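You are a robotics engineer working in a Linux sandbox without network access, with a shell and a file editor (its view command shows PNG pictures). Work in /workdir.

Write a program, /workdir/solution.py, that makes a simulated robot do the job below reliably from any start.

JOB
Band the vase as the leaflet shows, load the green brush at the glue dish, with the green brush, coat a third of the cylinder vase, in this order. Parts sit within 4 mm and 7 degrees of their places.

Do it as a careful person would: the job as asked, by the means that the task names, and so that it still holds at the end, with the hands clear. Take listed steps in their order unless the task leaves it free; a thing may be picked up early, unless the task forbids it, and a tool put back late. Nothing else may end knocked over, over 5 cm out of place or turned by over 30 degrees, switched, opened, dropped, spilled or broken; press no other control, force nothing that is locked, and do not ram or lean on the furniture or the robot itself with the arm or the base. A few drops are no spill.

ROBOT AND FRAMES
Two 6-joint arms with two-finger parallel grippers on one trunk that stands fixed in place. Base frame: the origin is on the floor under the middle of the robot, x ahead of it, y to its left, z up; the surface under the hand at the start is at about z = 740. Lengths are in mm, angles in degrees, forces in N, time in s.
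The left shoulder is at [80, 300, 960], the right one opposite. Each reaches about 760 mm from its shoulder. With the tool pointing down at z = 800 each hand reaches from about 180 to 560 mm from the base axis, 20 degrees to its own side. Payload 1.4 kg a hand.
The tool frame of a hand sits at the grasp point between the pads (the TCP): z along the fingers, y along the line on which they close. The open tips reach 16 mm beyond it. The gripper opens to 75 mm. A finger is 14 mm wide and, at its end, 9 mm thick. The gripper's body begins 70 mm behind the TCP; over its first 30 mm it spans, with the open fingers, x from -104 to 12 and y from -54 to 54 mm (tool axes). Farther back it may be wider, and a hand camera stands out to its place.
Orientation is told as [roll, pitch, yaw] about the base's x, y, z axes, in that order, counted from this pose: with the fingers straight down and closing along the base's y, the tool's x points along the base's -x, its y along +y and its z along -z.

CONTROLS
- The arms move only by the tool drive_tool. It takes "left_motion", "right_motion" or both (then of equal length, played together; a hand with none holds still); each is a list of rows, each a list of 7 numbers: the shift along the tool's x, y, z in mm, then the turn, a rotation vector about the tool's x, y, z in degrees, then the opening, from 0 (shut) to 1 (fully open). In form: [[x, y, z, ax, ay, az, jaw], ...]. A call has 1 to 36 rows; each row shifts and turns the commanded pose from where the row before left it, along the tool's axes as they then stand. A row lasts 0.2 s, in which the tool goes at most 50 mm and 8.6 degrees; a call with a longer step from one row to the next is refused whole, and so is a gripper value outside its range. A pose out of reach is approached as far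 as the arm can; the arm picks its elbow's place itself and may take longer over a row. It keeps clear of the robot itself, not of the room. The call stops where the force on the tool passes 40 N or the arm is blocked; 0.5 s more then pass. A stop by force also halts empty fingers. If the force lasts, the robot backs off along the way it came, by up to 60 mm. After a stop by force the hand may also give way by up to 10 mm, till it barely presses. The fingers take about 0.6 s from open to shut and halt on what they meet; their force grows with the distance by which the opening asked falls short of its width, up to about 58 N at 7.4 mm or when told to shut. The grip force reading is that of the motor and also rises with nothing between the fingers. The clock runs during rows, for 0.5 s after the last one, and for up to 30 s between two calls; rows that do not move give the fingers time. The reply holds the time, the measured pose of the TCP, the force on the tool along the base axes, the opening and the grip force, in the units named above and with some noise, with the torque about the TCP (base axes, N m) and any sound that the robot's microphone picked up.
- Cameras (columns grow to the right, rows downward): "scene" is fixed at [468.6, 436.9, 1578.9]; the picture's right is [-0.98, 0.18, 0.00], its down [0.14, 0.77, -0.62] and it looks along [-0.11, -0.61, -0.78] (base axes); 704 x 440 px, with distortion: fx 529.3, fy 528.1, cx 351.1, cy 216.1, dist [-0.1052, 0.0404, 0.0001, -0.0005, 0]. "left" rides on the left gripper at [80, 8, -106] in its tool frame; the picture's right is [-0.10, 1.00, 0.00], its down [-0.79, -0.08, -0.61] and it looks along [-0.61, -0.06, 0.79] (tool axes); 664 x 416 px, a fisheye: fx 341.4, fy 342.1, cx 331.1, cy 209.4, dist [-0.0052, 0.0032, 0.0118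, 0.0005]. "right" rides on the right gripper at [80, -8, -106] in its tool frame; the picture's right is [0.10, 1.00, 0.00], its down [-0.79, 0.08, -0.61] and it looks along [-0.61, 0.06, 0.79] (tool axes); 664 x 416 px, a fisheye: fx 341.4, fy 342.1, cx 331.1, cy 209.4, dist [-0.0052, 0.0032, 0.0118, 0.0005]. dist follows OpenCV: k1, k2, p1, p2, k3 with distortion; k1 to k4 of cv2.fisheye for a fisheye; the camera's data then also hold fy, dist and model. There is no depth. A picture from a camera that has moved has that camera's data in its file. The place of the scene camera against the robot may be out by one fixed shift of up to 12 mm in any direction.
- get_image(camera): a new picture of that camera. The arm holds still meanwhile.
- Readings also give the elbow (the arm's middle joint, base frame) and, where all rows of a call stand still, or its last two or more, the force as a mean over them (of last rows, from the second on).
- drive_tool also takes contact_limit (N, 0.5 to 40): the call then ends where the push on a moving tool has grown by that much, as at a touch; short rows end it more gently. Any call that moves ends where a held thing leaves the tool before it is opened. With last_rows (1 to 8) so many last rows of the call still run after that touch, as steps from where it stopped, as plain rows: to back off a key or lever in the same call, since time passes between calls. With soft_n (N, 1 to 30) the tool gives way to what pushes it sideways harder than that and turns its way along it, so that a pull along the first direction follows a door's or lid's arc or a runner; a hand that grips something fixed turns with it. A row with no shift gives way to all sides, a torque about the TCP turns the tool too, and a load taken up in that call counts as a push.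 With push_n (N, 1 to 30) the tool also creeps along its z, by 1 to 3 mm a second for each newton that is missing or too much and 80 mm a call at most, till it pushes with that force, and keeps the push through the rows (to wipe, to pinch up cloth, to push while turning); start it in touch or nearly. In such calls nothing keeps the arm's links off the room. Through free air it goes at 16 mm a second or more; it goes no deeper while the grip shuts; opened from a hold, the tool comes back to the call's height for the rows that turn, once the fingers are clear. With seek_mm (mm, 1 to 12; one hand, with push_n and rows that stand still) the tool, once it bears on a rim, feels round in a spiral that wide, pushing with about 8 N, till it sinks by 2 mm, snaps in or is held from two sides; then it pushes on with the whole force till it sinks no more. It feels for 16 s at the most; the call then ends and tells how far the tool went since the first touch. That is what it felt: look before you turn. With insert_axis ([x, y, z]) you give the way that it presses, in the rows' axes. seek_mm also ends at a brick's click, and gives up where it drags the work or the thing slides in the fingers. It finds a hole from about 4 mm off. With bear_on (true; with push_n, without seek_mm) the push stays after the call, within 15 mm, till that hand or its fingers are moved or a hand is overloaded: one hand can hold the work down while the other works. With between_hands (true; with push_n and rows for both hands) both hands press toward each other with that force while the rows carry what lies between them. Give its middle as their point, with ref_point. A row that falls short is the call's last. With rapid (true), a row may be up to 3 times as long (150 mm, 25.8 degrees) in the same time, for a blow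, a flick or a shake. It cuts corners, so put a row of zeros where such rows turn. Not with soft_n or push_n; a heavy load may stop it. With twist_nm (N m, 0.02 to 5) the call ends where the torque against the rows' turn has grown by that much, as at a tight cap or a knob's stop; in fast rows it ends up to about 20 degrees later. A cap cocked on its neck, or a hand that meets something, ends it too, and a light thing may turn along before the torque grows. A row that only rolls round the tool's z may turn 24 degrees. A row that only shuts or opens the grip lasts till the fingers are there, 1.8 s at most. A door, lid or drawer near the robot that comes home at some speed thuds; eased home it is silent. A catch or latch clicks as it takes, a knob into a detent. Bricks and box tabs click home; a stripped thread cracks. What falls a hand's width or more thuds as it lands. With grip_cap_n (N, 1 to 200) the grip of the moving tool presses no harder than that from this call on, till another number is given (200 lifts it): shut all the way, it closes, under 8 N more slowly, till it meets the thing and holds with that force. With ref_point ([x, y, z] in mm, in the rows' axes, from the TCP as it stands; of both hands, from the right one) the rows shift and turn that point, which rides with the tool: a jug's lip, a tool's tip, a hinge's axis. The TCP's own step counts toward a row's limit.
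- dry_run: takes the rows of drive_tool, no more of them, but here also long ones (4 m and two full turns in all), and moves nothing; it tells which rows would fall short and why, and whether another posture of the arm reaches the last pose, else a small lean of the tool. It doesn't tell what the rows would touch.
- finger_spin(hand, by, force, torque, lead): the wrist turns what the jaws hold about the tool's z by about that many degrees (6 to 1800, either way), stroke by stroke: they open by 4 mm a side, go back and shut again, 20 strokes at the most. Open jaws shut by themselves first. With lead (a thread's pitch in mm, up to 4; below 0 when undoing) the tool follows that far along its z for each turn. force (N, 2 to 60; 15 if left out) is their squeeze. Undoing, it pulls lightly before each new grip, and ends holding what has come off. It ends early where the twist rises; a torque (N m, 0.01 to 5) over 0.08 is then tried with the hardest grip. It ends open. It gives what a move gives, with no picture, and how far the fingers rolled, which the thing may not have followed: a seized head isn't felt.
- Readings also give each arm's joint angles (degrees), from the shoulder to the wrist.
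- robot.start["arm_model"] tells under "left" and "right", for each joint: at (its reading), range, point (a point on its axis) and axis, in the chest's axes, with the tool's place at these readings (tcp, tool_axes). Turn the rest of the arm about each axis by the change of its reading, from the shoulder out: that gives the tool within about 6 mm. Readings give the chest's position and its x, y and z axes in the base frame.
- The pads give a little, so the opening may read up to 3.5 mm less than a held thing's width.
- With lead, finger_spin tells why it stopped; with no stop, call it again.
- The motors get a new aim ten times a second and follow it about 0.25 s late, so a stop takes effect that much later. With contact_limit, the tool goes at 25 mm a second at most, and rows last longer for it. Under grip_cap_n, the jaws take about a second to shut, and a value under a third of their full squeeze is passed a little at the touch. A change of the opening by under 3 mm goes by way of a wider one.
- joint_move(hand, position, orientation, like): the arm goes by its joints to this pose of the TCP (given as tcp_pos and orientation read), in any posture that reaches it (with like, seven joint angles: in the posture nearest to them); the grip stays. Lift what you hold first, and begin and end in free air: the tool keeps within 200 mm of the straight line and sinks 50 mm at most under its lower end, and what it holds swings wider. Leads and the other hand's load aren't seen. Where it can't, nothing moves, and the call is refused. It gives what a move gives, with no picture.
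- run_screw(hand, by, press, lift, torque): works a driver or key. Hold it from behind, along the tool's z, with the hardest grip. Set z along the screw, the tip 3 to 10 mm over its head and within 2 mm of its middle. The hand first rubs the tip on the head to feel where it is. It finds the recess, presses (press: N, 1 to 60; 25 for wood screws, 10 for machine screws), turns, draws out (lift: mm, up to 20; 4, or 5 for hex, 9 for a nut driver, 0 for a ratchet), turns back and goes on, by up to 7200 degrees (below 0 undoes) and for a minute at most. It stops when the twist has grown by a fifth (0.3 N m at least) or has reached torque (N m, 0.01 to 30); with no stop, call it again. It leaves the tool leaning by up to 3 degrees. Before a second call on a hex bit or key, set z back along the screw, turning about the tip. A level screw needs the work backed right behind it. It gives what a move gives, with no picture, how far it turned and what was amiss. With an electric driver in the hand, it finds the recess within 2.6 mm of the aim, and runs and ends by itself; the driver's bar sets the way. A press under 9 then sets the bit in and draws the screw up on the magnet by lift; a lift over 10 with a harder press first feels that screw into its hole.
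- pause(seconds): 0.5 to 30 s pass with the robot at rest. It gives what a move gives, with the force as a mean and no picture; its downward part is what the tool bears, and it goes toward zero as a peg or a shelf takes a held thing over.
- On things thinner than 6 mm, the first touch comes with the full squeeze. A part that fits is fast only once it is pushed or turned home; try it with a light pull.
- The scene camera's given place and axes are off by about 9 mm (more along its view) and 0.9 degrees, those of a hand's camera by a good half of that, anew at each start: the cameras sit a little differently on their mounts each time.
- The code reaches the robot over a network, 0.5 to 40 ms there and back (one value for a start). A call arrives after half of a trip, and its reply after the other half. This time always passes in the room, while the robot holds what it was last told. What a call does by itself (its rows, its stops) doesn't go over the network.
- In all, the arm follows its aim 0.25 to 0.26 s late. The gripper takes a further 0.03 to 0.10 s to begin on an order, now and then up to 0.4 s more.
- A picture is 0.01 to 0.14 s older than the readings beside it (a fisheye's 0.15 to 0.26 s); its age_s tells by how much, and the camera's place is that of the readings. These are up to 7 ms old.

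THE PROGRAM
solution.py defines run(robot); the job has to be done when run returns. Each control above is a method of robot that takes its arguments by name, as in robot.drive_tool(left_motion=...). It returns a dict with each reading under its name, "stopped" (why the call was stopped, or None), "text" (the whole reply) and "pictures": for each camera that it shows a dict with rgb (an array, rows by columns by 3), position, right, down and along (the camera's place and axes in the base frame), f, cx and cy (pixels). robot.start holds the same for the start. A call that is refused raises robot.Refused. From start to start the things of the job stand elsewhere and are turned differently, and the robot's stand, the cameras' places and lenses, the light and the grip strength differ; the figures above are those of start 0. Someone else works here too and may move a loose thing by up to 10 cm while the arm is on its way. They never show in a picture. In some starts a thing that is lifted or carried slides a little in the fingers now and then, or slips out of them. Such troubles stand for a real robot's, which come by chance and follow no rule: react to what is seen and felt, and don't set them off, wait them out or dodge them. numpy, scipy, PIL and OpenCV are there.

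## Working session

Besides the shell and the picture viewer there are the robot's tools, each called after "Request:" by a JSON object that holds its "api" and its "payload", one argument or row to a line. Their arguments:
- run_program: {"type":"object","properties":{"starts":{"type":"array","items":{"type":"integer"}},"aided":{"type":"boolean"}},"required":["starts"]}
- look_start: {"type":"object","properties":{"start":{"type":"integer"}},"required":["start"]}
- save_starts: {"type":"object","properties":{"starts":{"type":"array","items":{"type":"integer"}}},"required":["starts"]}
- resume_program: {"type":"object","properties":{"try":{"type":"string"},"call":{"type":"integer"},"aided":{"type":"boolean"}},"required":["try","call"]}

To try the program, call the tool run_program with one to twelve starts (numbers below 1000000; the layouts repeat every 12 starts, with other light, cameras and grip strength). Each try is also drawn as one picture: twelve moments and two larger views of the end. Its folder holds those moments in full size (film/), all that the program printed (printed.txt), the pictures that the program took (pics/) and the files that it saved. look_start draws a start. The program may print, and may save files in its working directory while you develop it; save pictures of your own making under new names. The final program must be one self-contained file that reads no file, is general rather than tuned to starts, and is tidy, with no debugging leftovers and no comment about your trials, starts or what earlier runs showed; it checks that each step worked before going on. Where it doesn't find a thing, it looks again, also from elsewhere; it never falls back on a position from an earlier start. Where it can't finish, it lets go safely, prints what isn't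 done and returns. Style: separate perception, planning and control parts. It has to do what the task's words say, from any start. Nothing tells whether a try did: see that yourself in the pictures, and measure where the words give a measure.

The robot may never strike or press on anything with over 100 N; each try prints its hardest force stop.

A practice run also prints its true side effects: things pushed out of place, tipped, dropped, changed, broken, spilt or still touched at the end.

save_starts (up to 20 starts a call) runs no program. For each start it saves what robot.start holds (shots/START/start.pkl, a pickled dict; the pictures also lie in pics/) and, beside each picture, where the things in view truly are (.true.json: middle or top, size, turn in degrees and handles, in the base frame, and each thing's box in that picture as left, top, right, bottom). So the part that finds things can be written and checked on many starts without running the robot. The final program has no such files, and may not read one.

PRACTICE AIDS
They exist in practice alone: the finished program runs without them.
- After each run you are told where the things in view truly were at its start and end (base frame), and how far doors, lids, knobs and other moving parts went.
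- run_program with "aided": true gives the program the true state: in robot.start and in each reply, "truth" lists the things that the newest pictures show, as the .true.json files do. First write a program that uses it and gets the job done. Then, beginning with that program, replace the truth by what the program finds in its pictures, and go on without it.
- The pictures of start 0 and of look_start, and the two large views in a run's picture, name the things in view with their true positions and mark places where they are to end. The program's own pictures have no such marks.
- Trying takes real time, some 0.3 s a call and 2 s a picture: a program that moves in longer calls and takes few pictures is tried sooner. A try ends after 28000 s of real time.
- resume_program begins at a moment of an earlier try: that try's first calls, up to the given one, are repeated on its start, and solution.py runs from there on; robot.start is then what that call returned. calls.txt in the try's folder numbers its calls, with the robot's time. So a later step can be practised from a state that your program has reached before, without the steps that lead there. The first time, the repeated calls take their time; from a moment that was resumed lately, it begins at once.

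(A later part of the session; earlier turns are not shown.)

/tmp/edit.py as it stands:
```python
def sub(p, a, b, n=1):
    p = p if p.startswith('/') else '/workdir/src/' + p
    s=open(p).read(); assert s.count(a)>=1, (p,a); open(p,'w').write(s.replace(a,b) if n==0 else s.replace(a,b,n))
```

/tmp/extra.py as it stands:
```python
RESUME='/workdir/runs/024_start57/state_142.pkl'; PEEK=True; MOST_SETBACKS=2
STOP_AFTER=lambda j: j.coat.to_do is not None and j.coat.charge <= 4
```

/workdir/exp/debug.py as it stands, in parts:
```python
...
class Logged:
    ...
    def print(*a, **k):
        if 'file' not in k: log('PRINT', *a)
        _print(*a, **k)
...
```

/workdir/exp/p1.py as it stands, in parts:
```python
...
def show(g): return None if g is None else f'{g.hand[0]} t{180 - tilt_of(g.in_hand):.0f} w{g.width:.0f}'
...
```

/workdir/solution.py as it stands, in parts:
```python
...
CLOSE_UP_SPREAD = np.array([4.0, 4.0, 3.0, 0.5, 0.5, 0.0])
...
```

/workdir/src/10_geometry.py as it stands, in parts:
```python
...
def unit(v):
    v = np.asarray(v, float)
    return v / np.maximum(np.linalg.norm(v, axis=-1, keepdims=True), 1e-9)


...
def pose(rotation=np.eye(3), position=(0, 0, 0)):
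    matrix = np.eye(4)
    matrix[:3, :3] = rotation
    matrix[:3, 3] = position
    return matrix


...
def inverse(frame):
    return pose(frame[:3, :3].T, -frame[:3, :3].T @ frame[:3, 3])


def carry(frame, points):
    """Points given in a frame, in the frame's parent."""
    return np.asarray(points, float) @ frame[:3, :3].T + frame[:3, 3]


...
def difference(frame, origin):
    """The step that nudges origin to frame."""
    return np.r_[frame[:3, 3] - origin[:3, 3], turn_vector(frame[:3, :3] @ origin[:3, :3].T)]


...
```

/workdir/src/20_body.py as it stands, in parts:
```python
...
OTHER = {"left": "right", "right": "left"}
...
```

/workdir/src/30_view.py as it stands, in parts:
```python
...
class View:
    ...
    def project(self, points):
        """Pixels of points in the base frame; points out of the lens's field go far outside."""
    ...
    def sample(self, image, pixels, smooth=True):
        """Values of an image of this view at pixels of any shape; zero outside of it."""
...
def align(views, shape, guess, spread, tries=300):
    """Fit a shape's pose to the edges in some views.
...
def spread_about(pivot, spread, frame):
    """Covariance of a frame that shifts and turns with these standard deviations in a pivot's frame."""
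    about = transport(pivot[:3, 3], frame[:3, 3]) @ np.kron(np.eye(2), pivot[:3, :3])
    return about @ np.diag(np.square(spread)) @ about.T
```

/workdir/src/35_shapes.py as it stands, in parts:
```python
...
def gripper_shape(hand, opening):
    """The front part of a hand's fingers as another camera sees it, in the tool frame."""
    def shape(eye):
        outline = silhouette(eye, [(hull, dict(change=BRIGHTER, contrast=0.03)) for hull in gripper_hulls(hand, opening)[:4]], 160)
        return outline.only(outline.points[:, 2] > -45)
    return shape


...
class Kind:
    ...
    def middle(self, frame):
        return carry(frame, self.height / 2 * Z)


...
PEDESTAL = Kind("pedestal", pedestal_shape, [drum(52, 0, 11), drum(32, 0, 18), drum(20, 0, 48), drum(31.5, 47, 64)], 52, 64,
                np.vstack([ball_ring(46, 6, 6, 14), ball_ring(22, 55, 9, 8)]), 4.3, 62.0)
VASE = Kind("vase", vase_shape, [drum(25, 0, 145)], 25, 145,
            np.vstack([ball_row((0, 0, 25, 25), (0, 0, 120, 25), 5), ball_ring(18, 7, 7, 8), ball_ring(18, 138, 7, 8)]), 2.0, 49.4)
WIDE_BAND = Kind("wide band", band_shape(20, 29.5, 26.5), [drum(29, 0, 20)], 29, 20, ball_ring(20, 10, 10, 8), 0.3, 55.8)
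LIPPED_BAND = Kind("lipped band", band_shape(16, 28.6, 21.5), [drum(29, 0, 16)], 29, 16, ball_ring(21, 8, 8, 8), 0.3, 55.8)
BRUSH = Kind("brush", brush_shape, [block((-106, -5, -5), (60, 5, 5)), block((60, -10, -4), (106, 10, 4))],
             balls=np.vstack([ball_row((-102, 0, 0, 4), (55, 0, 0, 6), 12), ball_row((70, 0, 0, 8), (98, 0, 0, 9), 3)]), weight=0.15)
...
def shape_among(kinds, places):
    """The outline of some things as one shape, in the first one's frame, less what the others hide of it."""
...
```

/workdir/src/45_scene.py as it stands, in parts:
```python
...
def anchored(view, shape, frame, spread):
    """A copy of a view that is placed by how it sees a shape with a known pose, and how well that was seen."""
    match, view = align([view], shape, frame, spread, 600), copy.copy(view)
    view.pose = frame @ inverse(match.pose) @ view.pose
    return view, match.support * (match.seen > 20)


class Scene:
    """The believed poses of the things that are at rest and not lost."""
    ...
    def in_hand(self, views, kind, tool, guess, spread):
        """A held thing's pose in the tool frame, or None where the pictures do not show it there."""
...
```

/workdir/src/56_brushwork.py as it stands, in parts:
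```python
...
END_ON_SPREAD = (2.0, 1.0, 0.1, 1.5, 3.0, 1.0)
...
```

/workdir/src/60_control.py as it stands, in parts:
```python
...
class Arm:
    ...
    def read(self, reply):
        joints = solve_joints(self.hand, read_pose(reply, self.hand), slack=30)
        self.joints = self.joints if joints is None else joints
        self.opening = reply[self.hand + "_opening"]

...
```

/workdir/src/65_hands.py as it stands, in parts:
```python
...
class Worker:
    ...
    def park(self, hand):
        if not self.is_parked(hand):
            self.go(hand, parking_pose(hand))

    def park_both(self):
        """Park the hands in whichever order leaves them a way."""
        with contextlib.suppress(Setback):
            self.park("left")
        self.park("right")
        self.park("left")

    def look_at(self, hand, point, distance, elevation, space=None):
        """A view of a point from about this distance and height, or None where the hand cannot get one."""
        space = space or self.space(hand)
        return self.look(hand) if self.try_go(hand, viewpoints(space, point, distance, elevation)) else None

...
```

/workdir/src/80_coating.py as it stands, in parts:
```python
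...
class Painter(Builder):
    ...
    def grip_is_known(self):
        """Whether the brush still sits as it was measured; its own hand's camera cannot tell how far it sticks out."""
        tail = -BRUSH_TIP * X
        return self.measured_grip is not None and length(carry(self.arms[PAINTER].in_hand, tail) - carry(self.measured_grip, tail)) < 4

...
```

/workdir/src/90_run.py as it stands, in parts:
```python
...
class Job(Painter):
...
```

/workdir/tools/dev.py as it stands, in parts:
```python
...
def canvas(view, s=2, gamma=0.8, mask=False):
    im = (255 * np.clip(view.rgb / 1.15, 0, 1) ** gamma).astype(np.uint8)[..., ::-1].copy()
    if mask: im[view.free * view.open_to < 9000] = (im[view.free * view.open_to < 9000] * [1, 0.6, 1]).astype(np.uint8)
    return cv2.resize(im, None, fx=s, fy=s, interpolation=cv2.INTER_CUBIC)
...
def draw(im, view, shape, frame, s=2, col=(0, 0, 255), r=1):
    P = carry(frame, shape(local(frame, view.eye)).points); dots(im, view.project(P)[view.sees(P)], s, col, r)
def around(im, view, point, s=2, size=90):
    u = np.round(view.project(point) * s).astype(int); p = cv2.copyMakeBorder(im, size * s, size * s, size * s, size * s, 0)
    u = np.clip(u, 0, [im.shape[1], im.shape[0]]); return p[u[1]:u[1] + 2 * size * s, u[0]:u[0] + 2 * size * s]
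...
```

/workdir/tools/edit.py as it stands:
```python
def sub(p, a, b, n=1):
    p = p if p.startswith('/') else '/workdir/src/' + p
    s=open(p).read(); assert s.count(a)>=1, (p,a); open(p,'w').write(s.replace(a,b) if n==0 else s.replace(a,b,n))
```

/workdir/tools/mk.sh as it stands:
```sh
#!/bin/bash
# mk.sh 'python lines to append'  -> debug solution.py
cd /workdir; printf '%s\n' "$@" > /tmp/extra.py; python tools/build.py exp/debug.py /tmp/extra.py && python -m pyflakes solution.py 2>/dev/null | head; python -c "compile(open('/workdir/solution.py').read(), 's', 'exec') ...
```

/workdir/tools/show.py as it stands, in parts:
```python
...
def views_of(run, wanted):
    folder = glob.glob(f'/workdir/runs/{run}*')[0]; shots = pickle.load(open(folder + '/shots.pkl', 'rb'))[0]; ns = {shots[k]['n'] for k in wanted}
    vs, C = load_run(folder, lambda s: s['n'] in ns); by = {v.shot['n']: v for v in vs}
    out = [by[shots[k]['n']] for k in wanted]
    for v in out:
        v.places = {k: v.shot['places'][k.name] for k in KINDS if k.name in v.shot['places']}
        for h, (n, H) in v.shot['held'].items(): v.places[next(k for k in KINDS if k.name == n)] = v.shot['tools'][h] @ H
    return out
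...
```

```bash
cd /workdir
cat > /tmp/t5.py <<'EOF'
__name__='m'; exec(open('/workdir/tools/show.py').read())
v,w,*rest=views_of('027',[8,7,9,12,15]); P=v.places[BRUSH]; L=v.shot['tools']['left']; S=Scene()
a,sup=anchored(v,gripper_shape('left',7.3),L,(5,5,5,.6,.6,.6)); print(sup, difference(a.pose,v.pose))
H0=inverse(L)@P; print('start',H0[:3,3],H0[:3,0],'tail',carry(H0,-106*X),'tip',carry(H0,106*X))
for sp in [(3,.3,5,.3,2,1),(3,.3,5,.3,4,1),(4,.3,5,.3,6,1),(4,1,5,2,6,2)]:
  for tries in (200,1000):
    m=align([a],BRUSH.shape,P,spread_about(L,sp,P),tries); H=inverse(L)@m.pose
    print(sp,tries,round(m.support,3),m.seen,H[:3,3],H[:3,0],'tail',carry(H,-106*X),'tip',carry(H,106*X))
for u in [w]+rest:
    H2=S.in_hand([u],BRUSH,u.shot['tools']['left'],H,END_ON_SPREAD); print(H2[:3,3],H2[:3,0],'tail',carry(H2,-106*X),'tip',carry(H2,106*X))
s=4; im=canvas(a,s,0.45); draw(im,a,BRUSH.shape,L@H,s,(0,255,255),1.2); draw(im,a,gripper_shape('left',7.3),L,s,(0,0,255),1.5)
cv2.imwrite('/tmp/b.png',around(im,a,carry(P,-10*X),s,150)[250:950])
EOF
python /tmp/t5.py; cat runs/027_start57/log.txt | cut -c1-220 | sed -n 1,90p
```

```text
0.5527869782349966 [-1.55  3.98 -2.46 -0.17 -0.04  0.04]
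start [-12.1   -1.03  63.61] [-0.16 -0.    0.99] tail [  5.35  -0.86 -40.94] tip [-29.54  -1.19 168.17]
(3, 0.3, 5, 0.3, 2, 1) 200 0.605 81 [-14.79  -0.93  65.48] [-0.16 -0.    0.99] tail [  2.32  -0.9  -39.13] tip [-31.91  -0.96 170.09]
(3, 0.3, 5, 0.3, 2, 1) 1000 0.605 81 [-14.79  -0.93  65.48] [-0.16 -0.    0.99] tail [  2.32  -0.9  -39.13] tip [-31.91  -0.96 170.09]
(3, 0.3, 5, 0.3, 4, 1) 200 0.605 81 [-14.79  -0.93  65.48] [-0.16 -0.    0.99] tail [  2.32  -0.9  -39.13] tip [-31.91  -0.96 170.09]
(3, 0.3, 5, 0.3, 4, 1) 1000 0.605 81 [-14.79  -0.93  65.48] [-0.16 -0.    0.99] tail [  2.32  -0.9  -39.13] tip [-31.91  -0.96 170.09]
(4, 0.3, 5, 0.3, 6, 1) 200 0.605 81 [-14.8   -0.92  65.5 ] [-0.16 -0.    0.99] tail [  2.31  -0.9  -39.11] tip [-31.91  -0.95 170.11]
(4, 0.3, 5, 0.3, 6, 1) 1000 0.605 81 [-14.8   -0.92  65.5 ] [-0.16 -0.    0.99] tail [  2.31  -0.9  -39.11] tip [-31.91  -0.95 170.11]
(4, 1, 5, 2, 6, 2) 200 0.596 80 [-14.83  -0.86  65.65] [-0.16  0.    0.99] tail [  2.28  -0.93 -38.96] tip [-31.93  -0.78 170.26]
(4, 1, 5, 2, 6, 2) 1000 0.596 80 [-14.83  -0.86  65.65] [-0.16  0.    0.99] tail [  2.28  -0.93 -38.96] tip [-31.93  -0.78 170.26]
[-13.65  -1.28  65.77] [-0.15  0.    0.99] tail [  2.59  -1.37 -38.98] tip [-29.9   -1.2  170.52]
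[-12.81  -0.82  65.72] [-0.16 -0.    0.99] tail [  3.76  -0.4  -38.97] tip [-29.39  -1.25 170.42]
[-12.16  -0.71  65.7 ] [-0.16 -0.    0.99] tail [  4.65  -0.33 -38.96] tip [-28.97  -1.09 170.35]
[-13.99  -0.18  65.44] [-0.17 -0.01  0.98] tail [  4.56   0.79 -38.92] tip [-32.54  -1.16 169.8 ]
 142    0.0 == state saved
 142    0.0 > take_brush
 143  283.7  go left <275.0,320.0,985.0 t0.0 y180> = None err [-0.84  0.66 -0.73 -0.1   0.35  0.09] q [  5.   0. 104.  80.  89.   7.]
 144  287.1  go right <275.0,-320.0,985.0 t0.0 y180> = None err [ 1.2  -1.95  0.22  0.03  0.3   0.28] q [ -4.  -4. 107.  74.  89.  -6.]
 144  287.1  plan_handover = (<424.6,107.9,958.4 t74.1 y-57> Grasp(left tilt90 [-13.77   0.    61.06] off70 open40)) cpu7.9
 144  287.1  > take brush Grasp(right tilt19 [1.89 0.   3.36] off60 open34)
 144  287.1   > close_on brush Grasp(right tilt19 [1.89 0.   3.36] off60 open34)
 145  296.9    grip Arm 34.00 = None 34.40
 146  301.5    go right <437.4,-14.9,834.0 t18.0 y-139> = None err [-0.26  3.2   0.9   0.12 -0.34 -0.16] q [39. 42. 81. 36. 88. -2.]
 147  301.5    look right V0
 147  301.5    confirm (V0) brush None = True <450.7,-3.4,773.2 t1.4 y-139>
 148  303.5    slide right <443.8,-9.8,808.3 t18.0 y-139> 60 = None err [-0.53  1.68  0.68 -0.05 -0.05 -0.15] q [39. 46. 80. 33. 88. -3.]
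 149  303.5    look right V1
 149  303.5    confirm (V1) brush None = True <450.4,-3.7,773.3 t0.9 y-139>
 150  306.0    slide right <451.0,-3.2,777.1 t18.0 y-139> 40.00 = None err [-0.04  2.57 -0.99  0.12 -0.09  0.09] q [38. 51. 78. 30. 87. -3.]
 151  307.4    slide right <451.0,-3.2,777.1 t18.0 y-139> 20.00 = None err [ 0.54  3.09  0.34  0.08 -0.2   0.06] q [38. 51. 77. 30. 87. -3.]
 152  308.5    grip Arm 0 = None 10.70
 153  310.4   slide right <451.6,-0.2,812.5 t18.2 y-139> = None err [ 0.7   0.69  0.32  0.14 -0.16  0.  ] q [38. 48. 75. 36. 87. -3.]
 154  310.4   look right V2 glas:[512.0, -98.0, 780.0]t0 cyli:[513.0, -98.0, 870.0]t0 gree:[448.0, 7.0, 807.0]t0
 154  310.4    . (V2) brush M(<450.4,-1.7,811.2 t1.9 y-140> s0.62 n39)
 154  310.4   in_hand (V2) brush <452.3,0.5,812.8 t18.4 y-139> <4.3,0.0,2.9 t18.9 y-0> = <3.2,-0.5,0.6 t16.6 y1>
 154  310.4  > hand_over right (Grasp(left tilt90 [-13.77   0.    61.06] off70 open40) Grasp(left tilt90 [-13.77   0.    61.06] off70 open40))
 154  310.4   plan_handover = (<396.1,66.4,870.7 t50.1 y-66> Grasp(left tilt90 [-13.77   0.    61.06] off70 open40)) cpu9.1
 155  324.0   go right <393.7,68.2,872.2 t56.8 y-52> = None err [ 0.04  1.94 -4.52 -0.18  0.78 -0.21] q [ 52.  24. 125. -29.  83. -60.]
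 156  324.0   look right V3 glas:[512.0, -98.0, 780.0]t0 cyli:[513.0, -98.0, 870.0]t0 gree:[393.0, 77.0, 864.0]t48
 156  324.0    . (V3) brush M(<396.6,67.7,866.3 t49.4 y-67> s0.63 n36)
 156  324.0   in_hand (V3) brush <393.8,70.1,867.7 t56.2 y-52> <3.2,-0.5,0.6 t16.6 y1> = <3.9,-0.8,0.2 t17.5 y1>
 156  324.0   > close_on brush Grasp(left tilt90 [-13.77   0.    61.06] off70 open40) arr(6, 6)
 157  325.4    grip Arm 40.00 = None 40.10
 158  329.7    go left <353.3,184.0,910.6 t66.1 y174> = None err [-0.39  0.53 -1.89  0.6  -0.11  0.31] q [  5.   9. 131.  20. 153.  22.]
 159  329.7    look left V4
 159  329.7    confirm (V4) brush arr(6, 6) = True <396.8,69.6,865.2 t49.0 y-67>
 160  331.8    slide left <362.1,159.3,894.5 t67.5 y175> 60 = None err [-1.   -1.08  1.41 -0.32 -0.05 -0.34] q [  0.  13. 134.   5. 152.  13.]
 161  331.8    look left V5
 161  331.8    confirm (V5) brush arr(6, 6) = True <392.1,77.8,866.0 t49.1 y-67>
 162  334.0    slide left <366.2,133.1,879.5 t68.2 y176> 40.00 = None err [-0.32  0.58 -0.24 -0.1   0.1  -0.35] q [ -4.  16. 137. -11. 150.   4.]
 163  335.4    grip Arm 0 = None 7.30
 164  336.5   grip Arm 34.00 = None 33.50
 164  336.5   > withdraw right 75.00
 166  344.1   go right <275.0,-320.0,985.0 t0.0 y180> = None err [-5.27 -1.59 -0.06  0.27  0.02  0.62] q [ -4.  -5. 109.  74.  89.  -6.]
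 167  344.1   look left V6 glas:[512.0, -98.0, 780.0]t0 cyli:[513.0, -98.0, 870.0]t0 gree:[393.0, 77.0, 864.0]t48
 167  344.1    . (V6) brush M(<392.1,75.5,864.7 t49.2 y-67> s0.57 n49)
 167  344.1   in_hand (V6) brush <367.1,133.4,879.6 t68.5 y176> <-12.8,0.0,61.3 t90.0 y-180> = <-12.2,-0.5,63.7 t89.6 y-177>
 167  344.1 == state saved
 167  344.1 > load
 167  344.1  plan_dip = <-9.2,-27.2,11.3 t22.0 y-109>
 168  349.1  go left <614.7,184.2,857.9 t58.7 y168> = None err [-0.22 -0.54 -0.68 -0.17 -0.23 -0.31] q [-12.  40. 100. -15.  88.   4.]
 169  349.1  look left V7
 169  349.1  confirm (V7) glue dish None = True <742.5,159.6,740.1 t0.6 y97>
 169  349.1   . (V7) brush M(<674.0,170.5,835.0 t89.7 y-12> s0.58 n53)
 169  349.1  in_hand (V7) brush <614.7,183.9,857.5 t58.9 y168> <-12.2,-0.5,63.7 t89.6 y-177> = <-12.1,-1.0,63.6 t90.0 y-179>
 170  351.8  slide left (<614.4,186.1,846.6 t59.1 y168> <614.4,186.1,811.6 t59.1 y168>) 40 = None err [ 1.05 -0.65  0.72 -0.07 -0.21  0.1 ] q [-12.  46. 102. -24.  88.   3.]
 172  355.5  slide left <614.4,186.1,857.6 t59.1 y168> 50 = None err [ 3.57 -0.13  4.4  -0.18 -0.64  0.32] q [-12.  39. 100. -16.  88.   3.]
 172  355.5  > may_be_loaded
 174  361.2     (board not matched)
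 174  361.2   look right V8
 175  366.0   go right <275.0,-320.0,985.0 t0.0 y180> = None err [-1.67 -0.75 -0.49  0.16  0.33  0.22] q [ -4.  -4. 108.  74.  89.  -5.]
 175  366.0   shows_glue = True
 175  366.0  may_be_loaded = True
 175  366.0 == state saved
 175  366.0 > brush_stripe
 175  366.0  easy_stripes = (12 24 36 48 60 72 84 96) cpu5.0
 176  376.0  go left <565.0,115.7,944.7 t72.5 y81> = None err [ 2.13  0.85 -0.    0.89 -0.16  0.32] q [ -5.  62.  36.  74. 161.  83.]
 177  376.0  look left V9 glas:[512.0, -98.0, 780.0]t0 cyli:[513.0, -98.0, 870.0]t0 gree:[560.0, 53.0, 936.0]t90
 177  376.0  confirm (V9) vase [4.  4.  3.  0.5 0.5 0. ] = True <511.3,-109.7,794.5 t0.6 y0>
 177  376.0   . (V9) brush M(<564.6,51.9,935.8 t87.5 y-92> s0.65 n49)
 177  376.0  in_hand (V9) brush <567.2,116.5,944.7 t71.6 y82> <-12.1,-1.0,63.6 t90.0 y-179> = <-11.9,-0.8,64.1 t89.8 y-178>
 178  379.4  slide left (<552.7,66.1,937.1 t72.6 y82> <538.0,63.0,937.1 t72.6 y82>) 40 = None err [ 0.5   0.85 -0.13  0.01 -0.39  0.29] q [-11.  47.  68.  38. 159.  64.]
 178  379.4  PRESS 12 -14 8 120.00 True sunk 3.34 z 119.88 az 10.08
 179  379.4  look left V10 glas:[512.0, -98.0, 780.0]t0 cyli:[510.0, -99.0, 871.0]t3 gree:[535.0, 1.0, 930.0]t90
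 180  382.7  slide left (<533.8,62.9,861.1 t72.6 y82>) 40 = None err [ 7.01  0.84  1.15 -0.15 -2.01  0.18] q [-11.  53.  76.  24. 159.  65.]
 180  382.7  PRESS 12 -14 8 44.00 True sunk 0.52 z 45.48 az 8.66
 181  382.7  look left V11 glas:[512.0, -98.0, 780.0]t0 cyli:[511.0, -98.0, 870.0]t0 gree:[538.0, 1.0, 856.0]t92
 182  385.4  slide left (<552.2,66.8,861.1 t72.6 y82> <561.6,113.0,867.3 t72.6 y82>) 70 = None err [ 0.66  0.48  0.56  0.11 -0.06  0.02] q [ -5.  62.  55.  54. 161.  83.]
 182  385.4 == state saved
 182  385.4 > brush_stripe
 183  389.7  go left <457.3,118.5,943.3 t72.6 y137> = None err [-0.68  0.91 -1.17 -0.07  0.32 -0.16] q [ -7.  16. 123. -13. 145.  23.]
 184  389.7  look left V12 glas:[512.0, -98.0, 780.0]t0 cyli:[511.0, -98.0, 870.0]t0 gree:[481.0, 62.0, 935.0]t79
 184  389.7  confirm (V12) vase [4.  4.  3.  0.5 0.5 0. ] = True <512.4,-109.9,794.9 t0.3 y0>
 184  389.7   . (V12) brush M(<481.9,58.7,933.9 t82.0 y-67> s0.50 n50)
 184  389.7   . (V12) brush M(<481.8,59.1,933.9 t82.1 y-67> s0.52 n49)
 184  389.7  in_hand (V12) brush <456.6,119.5,942.1 t72.6 y138> <-11.9,-0.8,64.1 t89.8 y-178> = <-11.8,-0.6,64.9 t89.7 y-178>
 185  392.9  slide left (<469.2,72.4,937.8 t72.6 y137> <459.2,61.3,937.8 t72.6 y137>) 40 = None err [ 2.05  1.27 -0.97  0.07 -0.17  0.61] q [-16.  19. 122. -21. 137.  16.]
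 186  394.2  slide left (<457.2,59.0,937.8 t72.6 y137>) 40 = None err [ 0.99  0.9   0.95  0.01 -0.52  0.26] q [-16.  18. 122. -21. 137.  16.]
 186  394.2  PRESS 48 -25 8 120.00 True sunk 5.81 z 121.44 az 45.09
 187  394.2  look left V13 glas:[512.0, -98.0, 780.0]t0 cyli:[507.0, -103.0, 872.0]t6 gree:[484.0, 3.0, 932.0]t80
 188  397.5  slide left (<456.9,59.1,861.8 t72.6 y137>) 40 = None err [ 6.52  0.94  4.53 -0.08 -1.98  1.05] q [-16.  31. 126. -39. 136.  16.]
 188  397.5  PRESS 48 -25 8 44.00 True sunk -0.62 z 51.03 az 33.86
 189  397.5  look left V14 glas:[512.0, -98.0, 780.0]t0 cyli:[512.0, -99.0, 870.0]t0 gree:[492.0, 4.0, 863.0]t81
 190  400.2  slide left (<469.3,72.8,861.8 t72.6 y137> <457.3,119.8,868.1 t72.6 y137>) 70 = None err [ 0.46  0.97 -0.26  0.1  -0.41  0.08] q [ -7.  27. 128. -30. 145.  24.]
```

View /tmp/b.png

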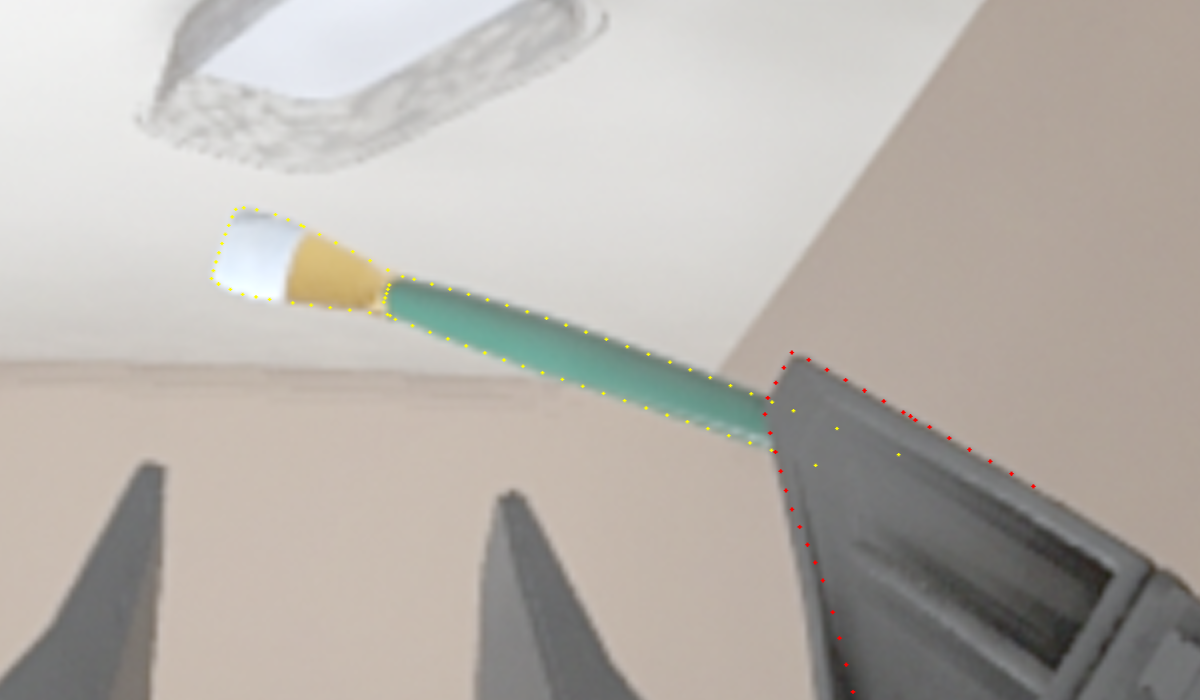

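```bash
cd /workdir && python - <<'EOF'
exec(open('/workdir/tools/edit.py').read())
sub('src/80_coating.py', 'carry(self.measured_grip, tail)) < 4', 'carry(self.measured_grip, tail)) < 5')
sub('src/80_coating.py', '(3, 0.3, 5, 0.3, 2, 1)', '(3, 0.3, 5, 0.3, 4, 1)')
EOF
cat > /tmp/closeups.py <<'EOF'
_finish = Job.finish
def finish(self):
    _finish(self)
    if VASE in self.scene.places:
        for hand, d, e in (('left', 170, 20), ('right', 170, 20), ('left', 200, 45)):
            self.park(OTHER[hand]); self.look_at(hand, VASE.middle(self.scene.places[VASE]), d, e)
        self.park_both()
Job.finish = finish
EOF
tools/mk.sh "RESUME='/workdir/runs/024_start57/state_142.pkl'; MOST_SETBACKS=3" "$(cat /tmp/closeups.py)"
```

```text
Traceback (most recent call last):
  File "<stdin>", line 2, in <module>
  File "<string>", line 3, in sub
FileNotFoundError: [Errno 2] No such file or directory: '/workdir/src/src/80_coating.py'
```

Request:
{"api": "resume_program", "payload": {
  "try": "024_start57",
  "call": 142,
  "aided": true
}}

```text
start 57: the program ran to its end; ended at 725 s after 180 calls; force stops 0; side effects: dressed brush is still touched; picture: runs/028_start57/film.png
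truly, at the start (base frame, mm): glass pedestal middle [512.0, -98.0, 780.0], turned 177.0 degrees; cylinder vase middle [573.0, 2.0, 820.0], turned -138.0 degrees; wide rhinestone band middle [317.0, -116.0, 758.0], turned -41.0 degrees; lipped rhinestone band middle [392.0, -202.0, 756.0], turned -46.0 degrees; green brush middle [449.0, 5.0, 771.0], turned -138.0 degrees; glue dish middle [734.0, 169.0, 753.0], turned -82.0 degrees; vase project board middle [493.0, -62.0, 756.0], turned -138.0 degrees; vase leaflet middle [688.0, -264.0, 873.0], turned -145.0 degrees
truly, at the end (base frame, mm): glass pedestal middle [512.0, -99.0, 780.0], turned 178.0 degrees; cylinder vase middle [513.0, -98.0, 870.0], turned -154.0 degrees; wide rhinestone band middle [513.0, -98.0, 822.0], turned -62.0 degrees; lipped rhinestone band middle [512.0, -98.0, 938.0], turned -33.0 degrees; green brush middle [276.0, 328.0, 928.0], turned 6.0 degrees; glue dish middle [737.0, 169.0, 753.0], turned -82.0 degrees; vase project board middle [494.0, -62.0, 756.0], turned -138.0 degrees; vase leaflet middle [688.0, -264.0, 873.0], turned -145.0 degrees
Setback in 'put the brush back': there is no place for the brush.
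Setback in 'put the brush back': there is no place for the brush.
Setback in 'put the brush back': there is no place for the brush.
Not done: put the brush back; check the banded vase.
sim time 724.7 calls 322 pics 37 cpu 64
```

```bash
cd /workdir; python - <<'EOF'
exec(open('/workdir/tools/edit.py').read())
sub('80_coating.py', 'carry(self.measured_grip, tail)) < 4', 'carry(self.measured_grip, tail)) < 5')
sub('80_coating.py', '(3, 0.3, 5, 0.3, 2, 1)', '(3, 0.3, 5, 0.3, 4, 1)')
EOF
grep -E "PRESS|> load|PRINT|shows_glue|measure_grip|easy_str|confirm.*(vase|dish)|STOP|SHORT|SOUND" runs/028_start57/log.txt | cut -c1-170; tail -32 runs/028_start57/log.txt | cut -c1-200; ls runs/028_start57 runs/028_start57/pics | grep -v json | tr '\n' ' '
```

```text
 166  343.9 > load
 168  348.0  confirm (V7) glue dish None = True <744.4,158.2,740.3 t0.8 y97>
 171  353.9  > measure_grip V8
 171  353.9  measure_grip = V8
 175  360.7  > measure_grip V9
 175  360.7  measure_grip = V9
 175  360.7  shows_glue = True
 176  365.5  easy_stripes = (12 24 36 48 60 72 84 96) cpu4.7
 178  374.8  confirm (V10) vase [4.  4.  3.  0.5 0.5 0. ] = True <516.5,-106.2,796.3 t0.9 y0>
 179  377.9  PRESS 12 -14 8 120.00 True sunk 4.35 z 122.91 az 15.41
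 180  381.1  PRESS 12 -14 8 44.00 True sunk 3.98 z 46.01 az 15.40
 183  387.6  confirm (V11) vase [4.  4.  3.  0.5 0.5 0. ] = True <511.9,-102.5,797.7 t1.2 y0>
 185  392.0  PRESS 48 -25 8 120.00 True sunk 4.74 z 121.04 az 44.11
 186  395.1  PRESS 48 -25 8 44.00 True sunk 1.03 z 47.29 az 40.00
 189  401.5  confirm (V12) vase [4.  4.  3.  0.5 0.5 0. ] = True <515.8,-112.2,797.6 t0.7 y0>
 191  406.1  PRESS 84 -25 18 120.00 True sunk 4.31 z 123.03 az 76.55
 192  409.2  PRESS 84 -25 18 44.00 True sunk -2.04 z 42.24 az 78.62
 195  416.5  confirm (V13) vase [4.  4.  3.  0.5 0.5 0. ] = True <512.5,-112.1,797.1 t1.4 y0>
 196  419.7  PRESS 120 -25 30 120.00 True sunk 1.61 z 119.68 az 108.17
 197  422.9  PRESS 120 -25 30 44.00 True sunk -2.86 z 44.39 az 106.36
 200  431.1  confirm (V14) vase [4.  4.  3.  0.5 0.5 0. ] = True <514.8,-104.3,797.0 t1.1 y0>
 201  434.2  PRESS 156 25 8 120.00 True sunk 3.83 z 120.03 az 164.05
 202  437.4  PRESS 156 25 8 44.00 True sunk 0.75 z 48.70 az 168.26
 205  443.6  confirm (V15) vase [4.  4.  3.  0.5 0.5 0. ] = True <517.4,-113.4,796.3 t0.8 y0>
 207  448.3  PRESS 192 25 18 120.00 True sunk 2.98 z 121.39 az 198.78
 208  451.4  PRESS 192 25 18 44.00 True sunk -1.16 z 44.36 az 197.09
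 211  456.9  confirm (V16) vase [4.  4.  3.  0.5 0.5 0. ] = True <514.8,-110.8,799.8 t0.4 y0>
 213  461.3  PRESS 228 14 18 120.00 True sunk 4.76 z 118.36 az 226.95
 214  464.5  PRESS 228 14 18 44.00 True sunk 1.11 z 48.10 az 231.79
 215  467.1 > load
 217  474.5  confirm (V17) glue dish None = True <741.9,157.0,738.7 t0.1 y96>
 222  485.9  confirm (V18) vase [4.  4.  3.  0.5 0.5 0. ] = True <513.1,-108.4,797.5 t1.6 y0>
 224  490.5  PRESS 240 14 30 120.00 True sunk 1.79 z 120.45 az 248.54
 225  493.6  PRESS 240 14 30 44.00 True sunk 0.03 z 54.04 az 256.82
 228  499.4  confirm (V19) vase [4.  4.  3.  0.5 0.5 0. ] = True <512.3,-105.7,798.5 t1.6 y0>
 230  503.8  PRESS 204 25 18 120.00 True sunk 3.04 z 118.06 az 210.25
 231  507.0  PRESS 204 25 18 44.00 True sunk -0.36 z 45.60 az 208.99
 234  513.3  confirm (V20) vase [4.  4.  3.  0.5 0.5 0. ] = True <514.8,-102.3,798.4 t1.0 y0>
 236  517.7  PRESS 168 25 8 120.00 True sunk 4.87 z 121.30 az 178.18
 237  520.9  PRESS 168 25 8 44.00 True sunk -2.03 z 43.02 az 175.94
 240  528.9  confirm (V21) vase [4.  4.  3.  0.5 0.5 0. ] = True <518.1,-110.3,795.6 t1.9 y0>
 241  532.4  PRESS 132 -36 30 120.00 True sunk 2.38 z 116.49 az 120.05
 242  535.6  PRESS 132 -36 30 44.00 True sunk -3.28 z 42.28 az 110.62
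 245  541.9  confirm (V22) vase [4.  4.  3.  0.5 0.5 0. ] = True <516.5,-112.3,796.9 t0.6 y0>
 246  545.0  PRESS 96 -36 18 120.00 True sunk -3.18 z 113.86 az 93.34
 247  548.0  PRESS 96 -36 18 44.00 True sunk -3.95 z 42.88 az 92.45
 250  553.3  confirm (V23) vase [4.  4.  3.  0.5 0.5 0. ] = True <513.3,-106.3,798.7 t0.9 y0>
 252  557.7  PRESS 60 -25 8 120.00 True sunk 3.26 z 118.06 az 57.33
 253  560.9  PRESS 60 -25 8 44.00 True sunk 0.80 z 51.55 az 54.01
 256  567.2  confirm (V24) vase [4.  4.  3.  0.5 0.5 0. ] = True <513.5,-105.7,796.6 t1.4 y0>
 258  571.6  PRESS 24 -14 8 120.00 True sunk 2.40 z 119.47 az 27.08
 259  574.8  PRESS 24 -14 8 44.00 True sunk -0.56 z 51.48 az 20.61
 260  577.3 > load
 262  582.0  confirm (V25) glue dish None = True <742.4,156.5,739.0 t0.2 y96>
 267  592.1  confirm (V26) vase [4.  4.  3.  0.5 0.5 0. ] = True <513.3,-104.8,796.4 t0.9 y0>
 269  596.4  PRESS 36 -25 8 120.00 True sunk 2.41 z 116.91 az 32.64
 270  599.6  PRESS 36 -25 8 44.00 True sunk 1.95 z 50.24 az 30.36
 273  605.7  confirm (V27) vase [4.  4.  3.  0.5 0.5 0. ] = True <509.0,-107.2,799.4 t1.3 y0>
 275  610.2  PRESS 72 -25 18 120.00 True sunk 4.26 z 119.69 az 65.10
 276  613.4  PRESS 72 -25 18 44.00 True sunk -0.32 z 41.46 az 72.59
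 277  616.0 > load
 279  619.9  confirm (V28) glue dish None = True <741.2,156.3,738.6 t0.5 y97>
 282  625.8  > measure_grip V29
 282  625.8  measure_grip = V29
 286  632.2  > measure_grip V30
 286  632.2  measure_grip = V30
 286  632.2  shows_glue = True
 289  641.3  confirm (V31) vase [4.  4.  3.  0.5 0.5 0. ] = True <511.1,-109.1,799.6 t1.4 y0>
 291  645.9  PRESS 108 -25 30 120.00 True sunk 3.59 z 119.00 az 95.17
 292  649.0  PRESS 108 -25 30 44.00 True sunk 0.16 z 41.52 az 109.88
 295  657.0  confirm (V32) vase [4.  4.  3.  0.5 0.5 0. ] = True <513.6,-105.8,796.3 t0.9 y0>
 296  660.1  PRESS 144 36 8 120.00 True sunk 1.60 z 116.65 az 152.04
 297  663.2  PRESS 144 36 8 44.00 True sunk -0.51 z 47.37 az 159.91
 300  669.3  confirm (V33) vase [4.  4.  3.  0.5 0.5 0. ] = True <513.4,-106.5,799.1 t0.8 y0>
 302  674.0  PRESS 180 25 8 120.00 False sunk 1.36 z 118.16 az 182.69
 303  677.3  PRESS 180 25 8 44.00 True sunk -0.27 z 42.23 az 180.83
 306  682.9  confirm (V34) vase [4.  4.  3.  0.5 0.5 0. ] = True <513.7,-109.1,799.3 t1.2 y0>
 307  686.2  PRESS 216 14 8 120.00 True sunk -1.59 z 121.44 az 223.20
 308  689.4  PRESS 216 14 8 44.00 True sunk 1.64 z 48.56 az 221.16
 309  691.9 PRINT Setback in 'put the brush back': there is no place for the brush.
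 311  695.3 PRINT Setback in 'put the brush back': there is no place for the brush.
 313  698.8 PRINT Setback in 'put the brush back': there is no place for the brush.
 316  708.6 PRINT Not done: put the brush back; check the banded vase.
 308  689.4  slide left (<380.3,-17.2,868.4 t69.0 y146>) 40 = None err [-2.57 -3.7   2.96 -0.74 -0.08 -1.15] q [-45.  21. 140. -47.  85.  -1.]
 308  689.4  PRESS 216 14 8 44.00 True sunk 1.64 z 48.56 az 221.16
 309  691.9  slide left (<365.6,-29.5,868.3 t69.0 y146> <325.0,-5.6,874.5 t69.0 y146>) 70 = None err [ 0.7   2.22 -0.51 -0.34  0.07  0.51] q [-52.  13. 151. -49.  78.  -4.]
 309  691.9 == state saved
 309  691.9 > brush_stripe
 309  691.9 == state saved
 309  691.9 > put_brush_back
 309  691.9 PRINT Setback in 'put the brush back': there is no place for the brush.
 309  691.9 > recover
 311  695.3  > back_out left
 311  695.3  > back_out right
 311  695.3 == state saved
 311  695.3 > put_brush_back
 311  695.3 PRINT Setback in 'put the brush back': there is no place for the brush.
 311  695.3 > recover
 313  698.8  > back_out left
 313  698.8  > back_out right
 313  698.8 == state saved
 313  698.8 > put_brush_back
 313  698.8 PRINT Setback in 'put the brush back': there is no place for the brush.
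 313  698.8 > recover
 315  702.1  > back_out left
 315  702.1  > back_out right
 315  702.1 == state saved
 315  702.1 > put_brush_back
 316  708.6 go left <275.0,320.0,985.0 t0.0 y180> = None err [ 1.35 -2.31  1.91 -0.43 -0.08  0.56] q [  4.   0. 104.  80.  89.   6.]
 316  708.6 PRINT Not done: put the brush back; check the banded vase.
 318  713.0 look right V35
 319  716.6 go right <275.0,-320.0,985.0 t0.0 y180> = None err [ 0.86  0.22 -2.22  0.35 -0.16 -0.25] q [ -4.  -4. 109.  73.  89.  -5.]
 321  720.7 look left V36
 322  724.7 go left <275.0,320.0,985.0 t0.0 y180> = None err [-3.66  3.38 -0.71  1.1   0.5  -0.45] q [  4.  -1. 106.  80.  88.   8.]
 322  724.7 END {leaflet:<633.0,-197.5,740.0 t0.0 y-146> glue dish:<741.2,156.3,738.6 t0.5 y97> pedestal:<513.0,-108.4,749.3 t1.2 y0> vase:<513.7,-109.1,799.3 t1.2 y0> wide band:<513.9,-109.3,813.3 t1
runs/028_start57: calls.txt film film.png log.txt pics printed.txt shots.pkl solution.py state_142.pkl state_166.pkl state_176.pkl state_181.pkl state_187.pkl state_193.pkl state_198.pkl state_203.pkl state_209.pkl state_215.pkl state_220.pkl state_226.pkl state_232.pkl state_238.pkl state_243.pkl state_248.pkl state_254.pkl state_260.pkl state_265.pkl state_271.pkl state_277.pkl state_287.pkl state_293.pkl state_298.pkl state_304.pkl state_309.pkl state_311.pkl state_313.pkl state_315.pkl  runs/028_start57/pics: 172_left.png 178_right.png 180_right.png 184_right.png 187_right.png 190_left.png 192_left.png 199_left.png 201_left.png 204_right.png 208_right.png 212_left.png 218_left.png 224_left.png 231_left.png 237_left.png 242_left.png 249_left.png 255_left.png 261_left.png 267_left.png 274_left.png 280_left.png 286_left.png 291_left.png 298_left.png 304_left.png 309_left.png 316_left.png 322_left.png 325_right.png 330_right.png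 333_left.png 339_left.png 345_left.png 351_left.png 364_right.png 367_left.png 
```

View /workdir/runs/028_start57/film.png

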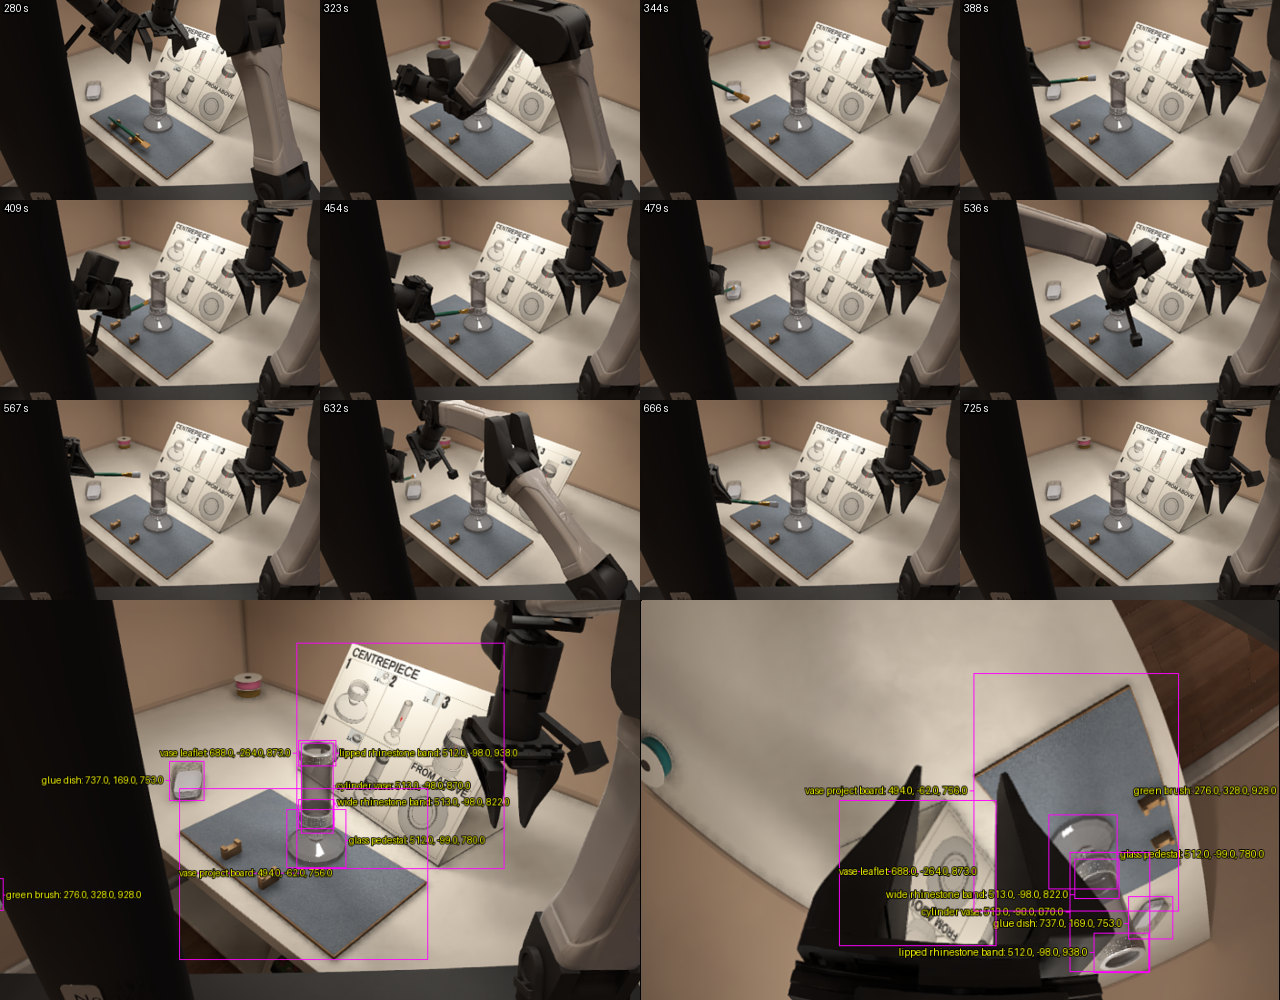

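```bash
cd /workdir && python tools/show.py 028 /tmp/a.png 3 80 10:vase:75:raw 11:vase:75:raw 26:vase:75:raw 34:vase:75:raw 35:vase:75:raw 36:vase:75:raw
```

```text
(no output)
```

View /tmp/a.png

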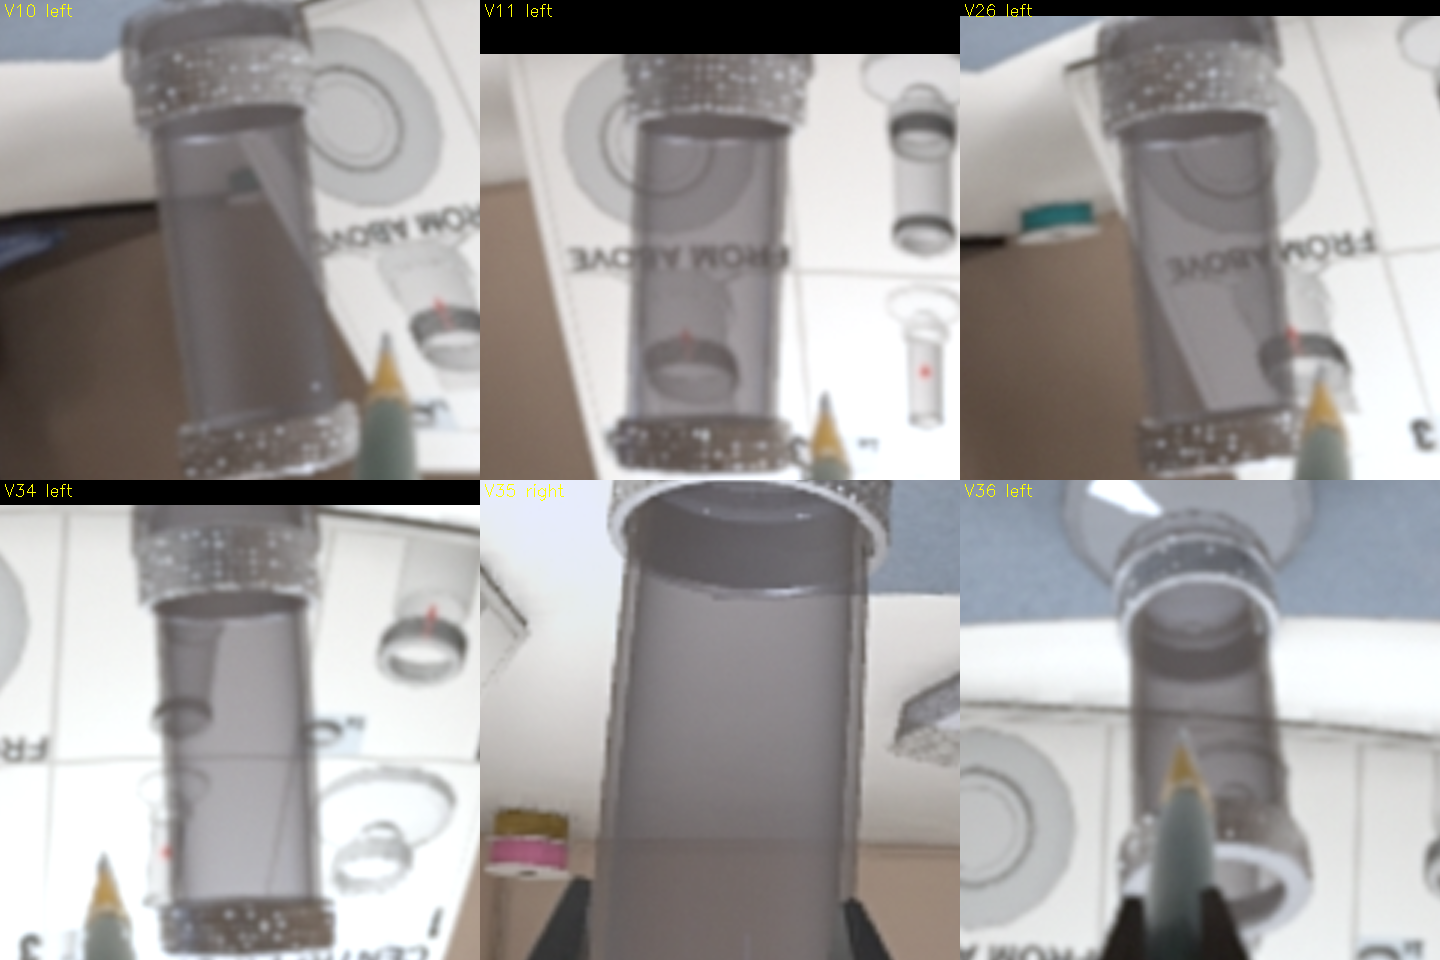

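```bash
cd /workdir && cat > /tmp/t6.py <<'EOF'
__name__='m'; exec(open('/workdir/tools/show.py').read())
for n in [10,11,12,13,14,15,16,17,18,19,20,21,22,23,24,25,26,27,28,31,32,33,34]:
    v,=views_of('028',[n]); raw=cv2.imread(v.file)[...,::-1].astype(np.float32)
    P=v.places[VASE]; m=align([v],shape_among([PEDESTAL,VASE,WIDE_BAND,LIPPED_BAND],v.places),v.places[PEDESTAL],CLOSE_UP_SPREAD*1.5,500); P=m.pose@inverse(v.places[PEDESTAL])@P
    side=unit(np.cross(Z,v.eye-P[:3,3])); out=[]
    for z in range(50,115,4):
        c=carry(P,z*Z); ins=v.sample(raw,v.project(np.array([c+k*side for k in (-10,-5,0,5,10)]))); o=v.sample(raw,v.project(np.array([c+k*side for k in (-38,-33,33,38)])))
        if o.min()>0.85*o.max()*0.8 and o.mean()>130 and ins.std(0).max()<5: out.append(ins.mean(0)/o.mean(0))
    B=v.places[BRUSH]; b=v.sample(raw,v.project(carry(B,np.array([(x,0,0) for x in (88,94,100)])+0)))
    print(n,len(out),np.median(out,0) if out else None)
EOF
python /tmp/t6.py; python tools/show.py 028 /tmp/a.png 5 30 8:brush:90:raw 9:brush:90:raw 29:brush:90:raw 30:brush:90:raw 7:brush:90:raw 10:brush:90:raw 16:brush:90:raw 17:brush:90:raw 25:brush:90:raw 28:brush:90:raw
```

```text
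10 0 None
11 2 [0.55 0.53 0.55]
12 1 [0.61 0.57 0.57]
13 2 [0.54 0.52 0.53]
14 0 None
15 2 [0.59 0.56 0.58]
16 5 [0.76 0.73 0.75]
17 0 None
18 0 None
19 1 [0.72 0.69 0.7 ]
20 1 [0.59 0.57 0.58]
21 2 [0.52 0.5  0.51]
22 2 [0.66 0.63 0.63]
23 2 [0.64 0.61 0.63]
24 1 [0.63 0.61 0.63]
25 0 None
26 1 [0.62 0.6  0.62]
27 3 [0.6  0.57 0.58]
28 0 None
31 0 None
32 1 [0.63 0.61 0.64]
33 6 [0.69 0.66 0.68]
34 8 [0.62 0.59 0.6 ]
```

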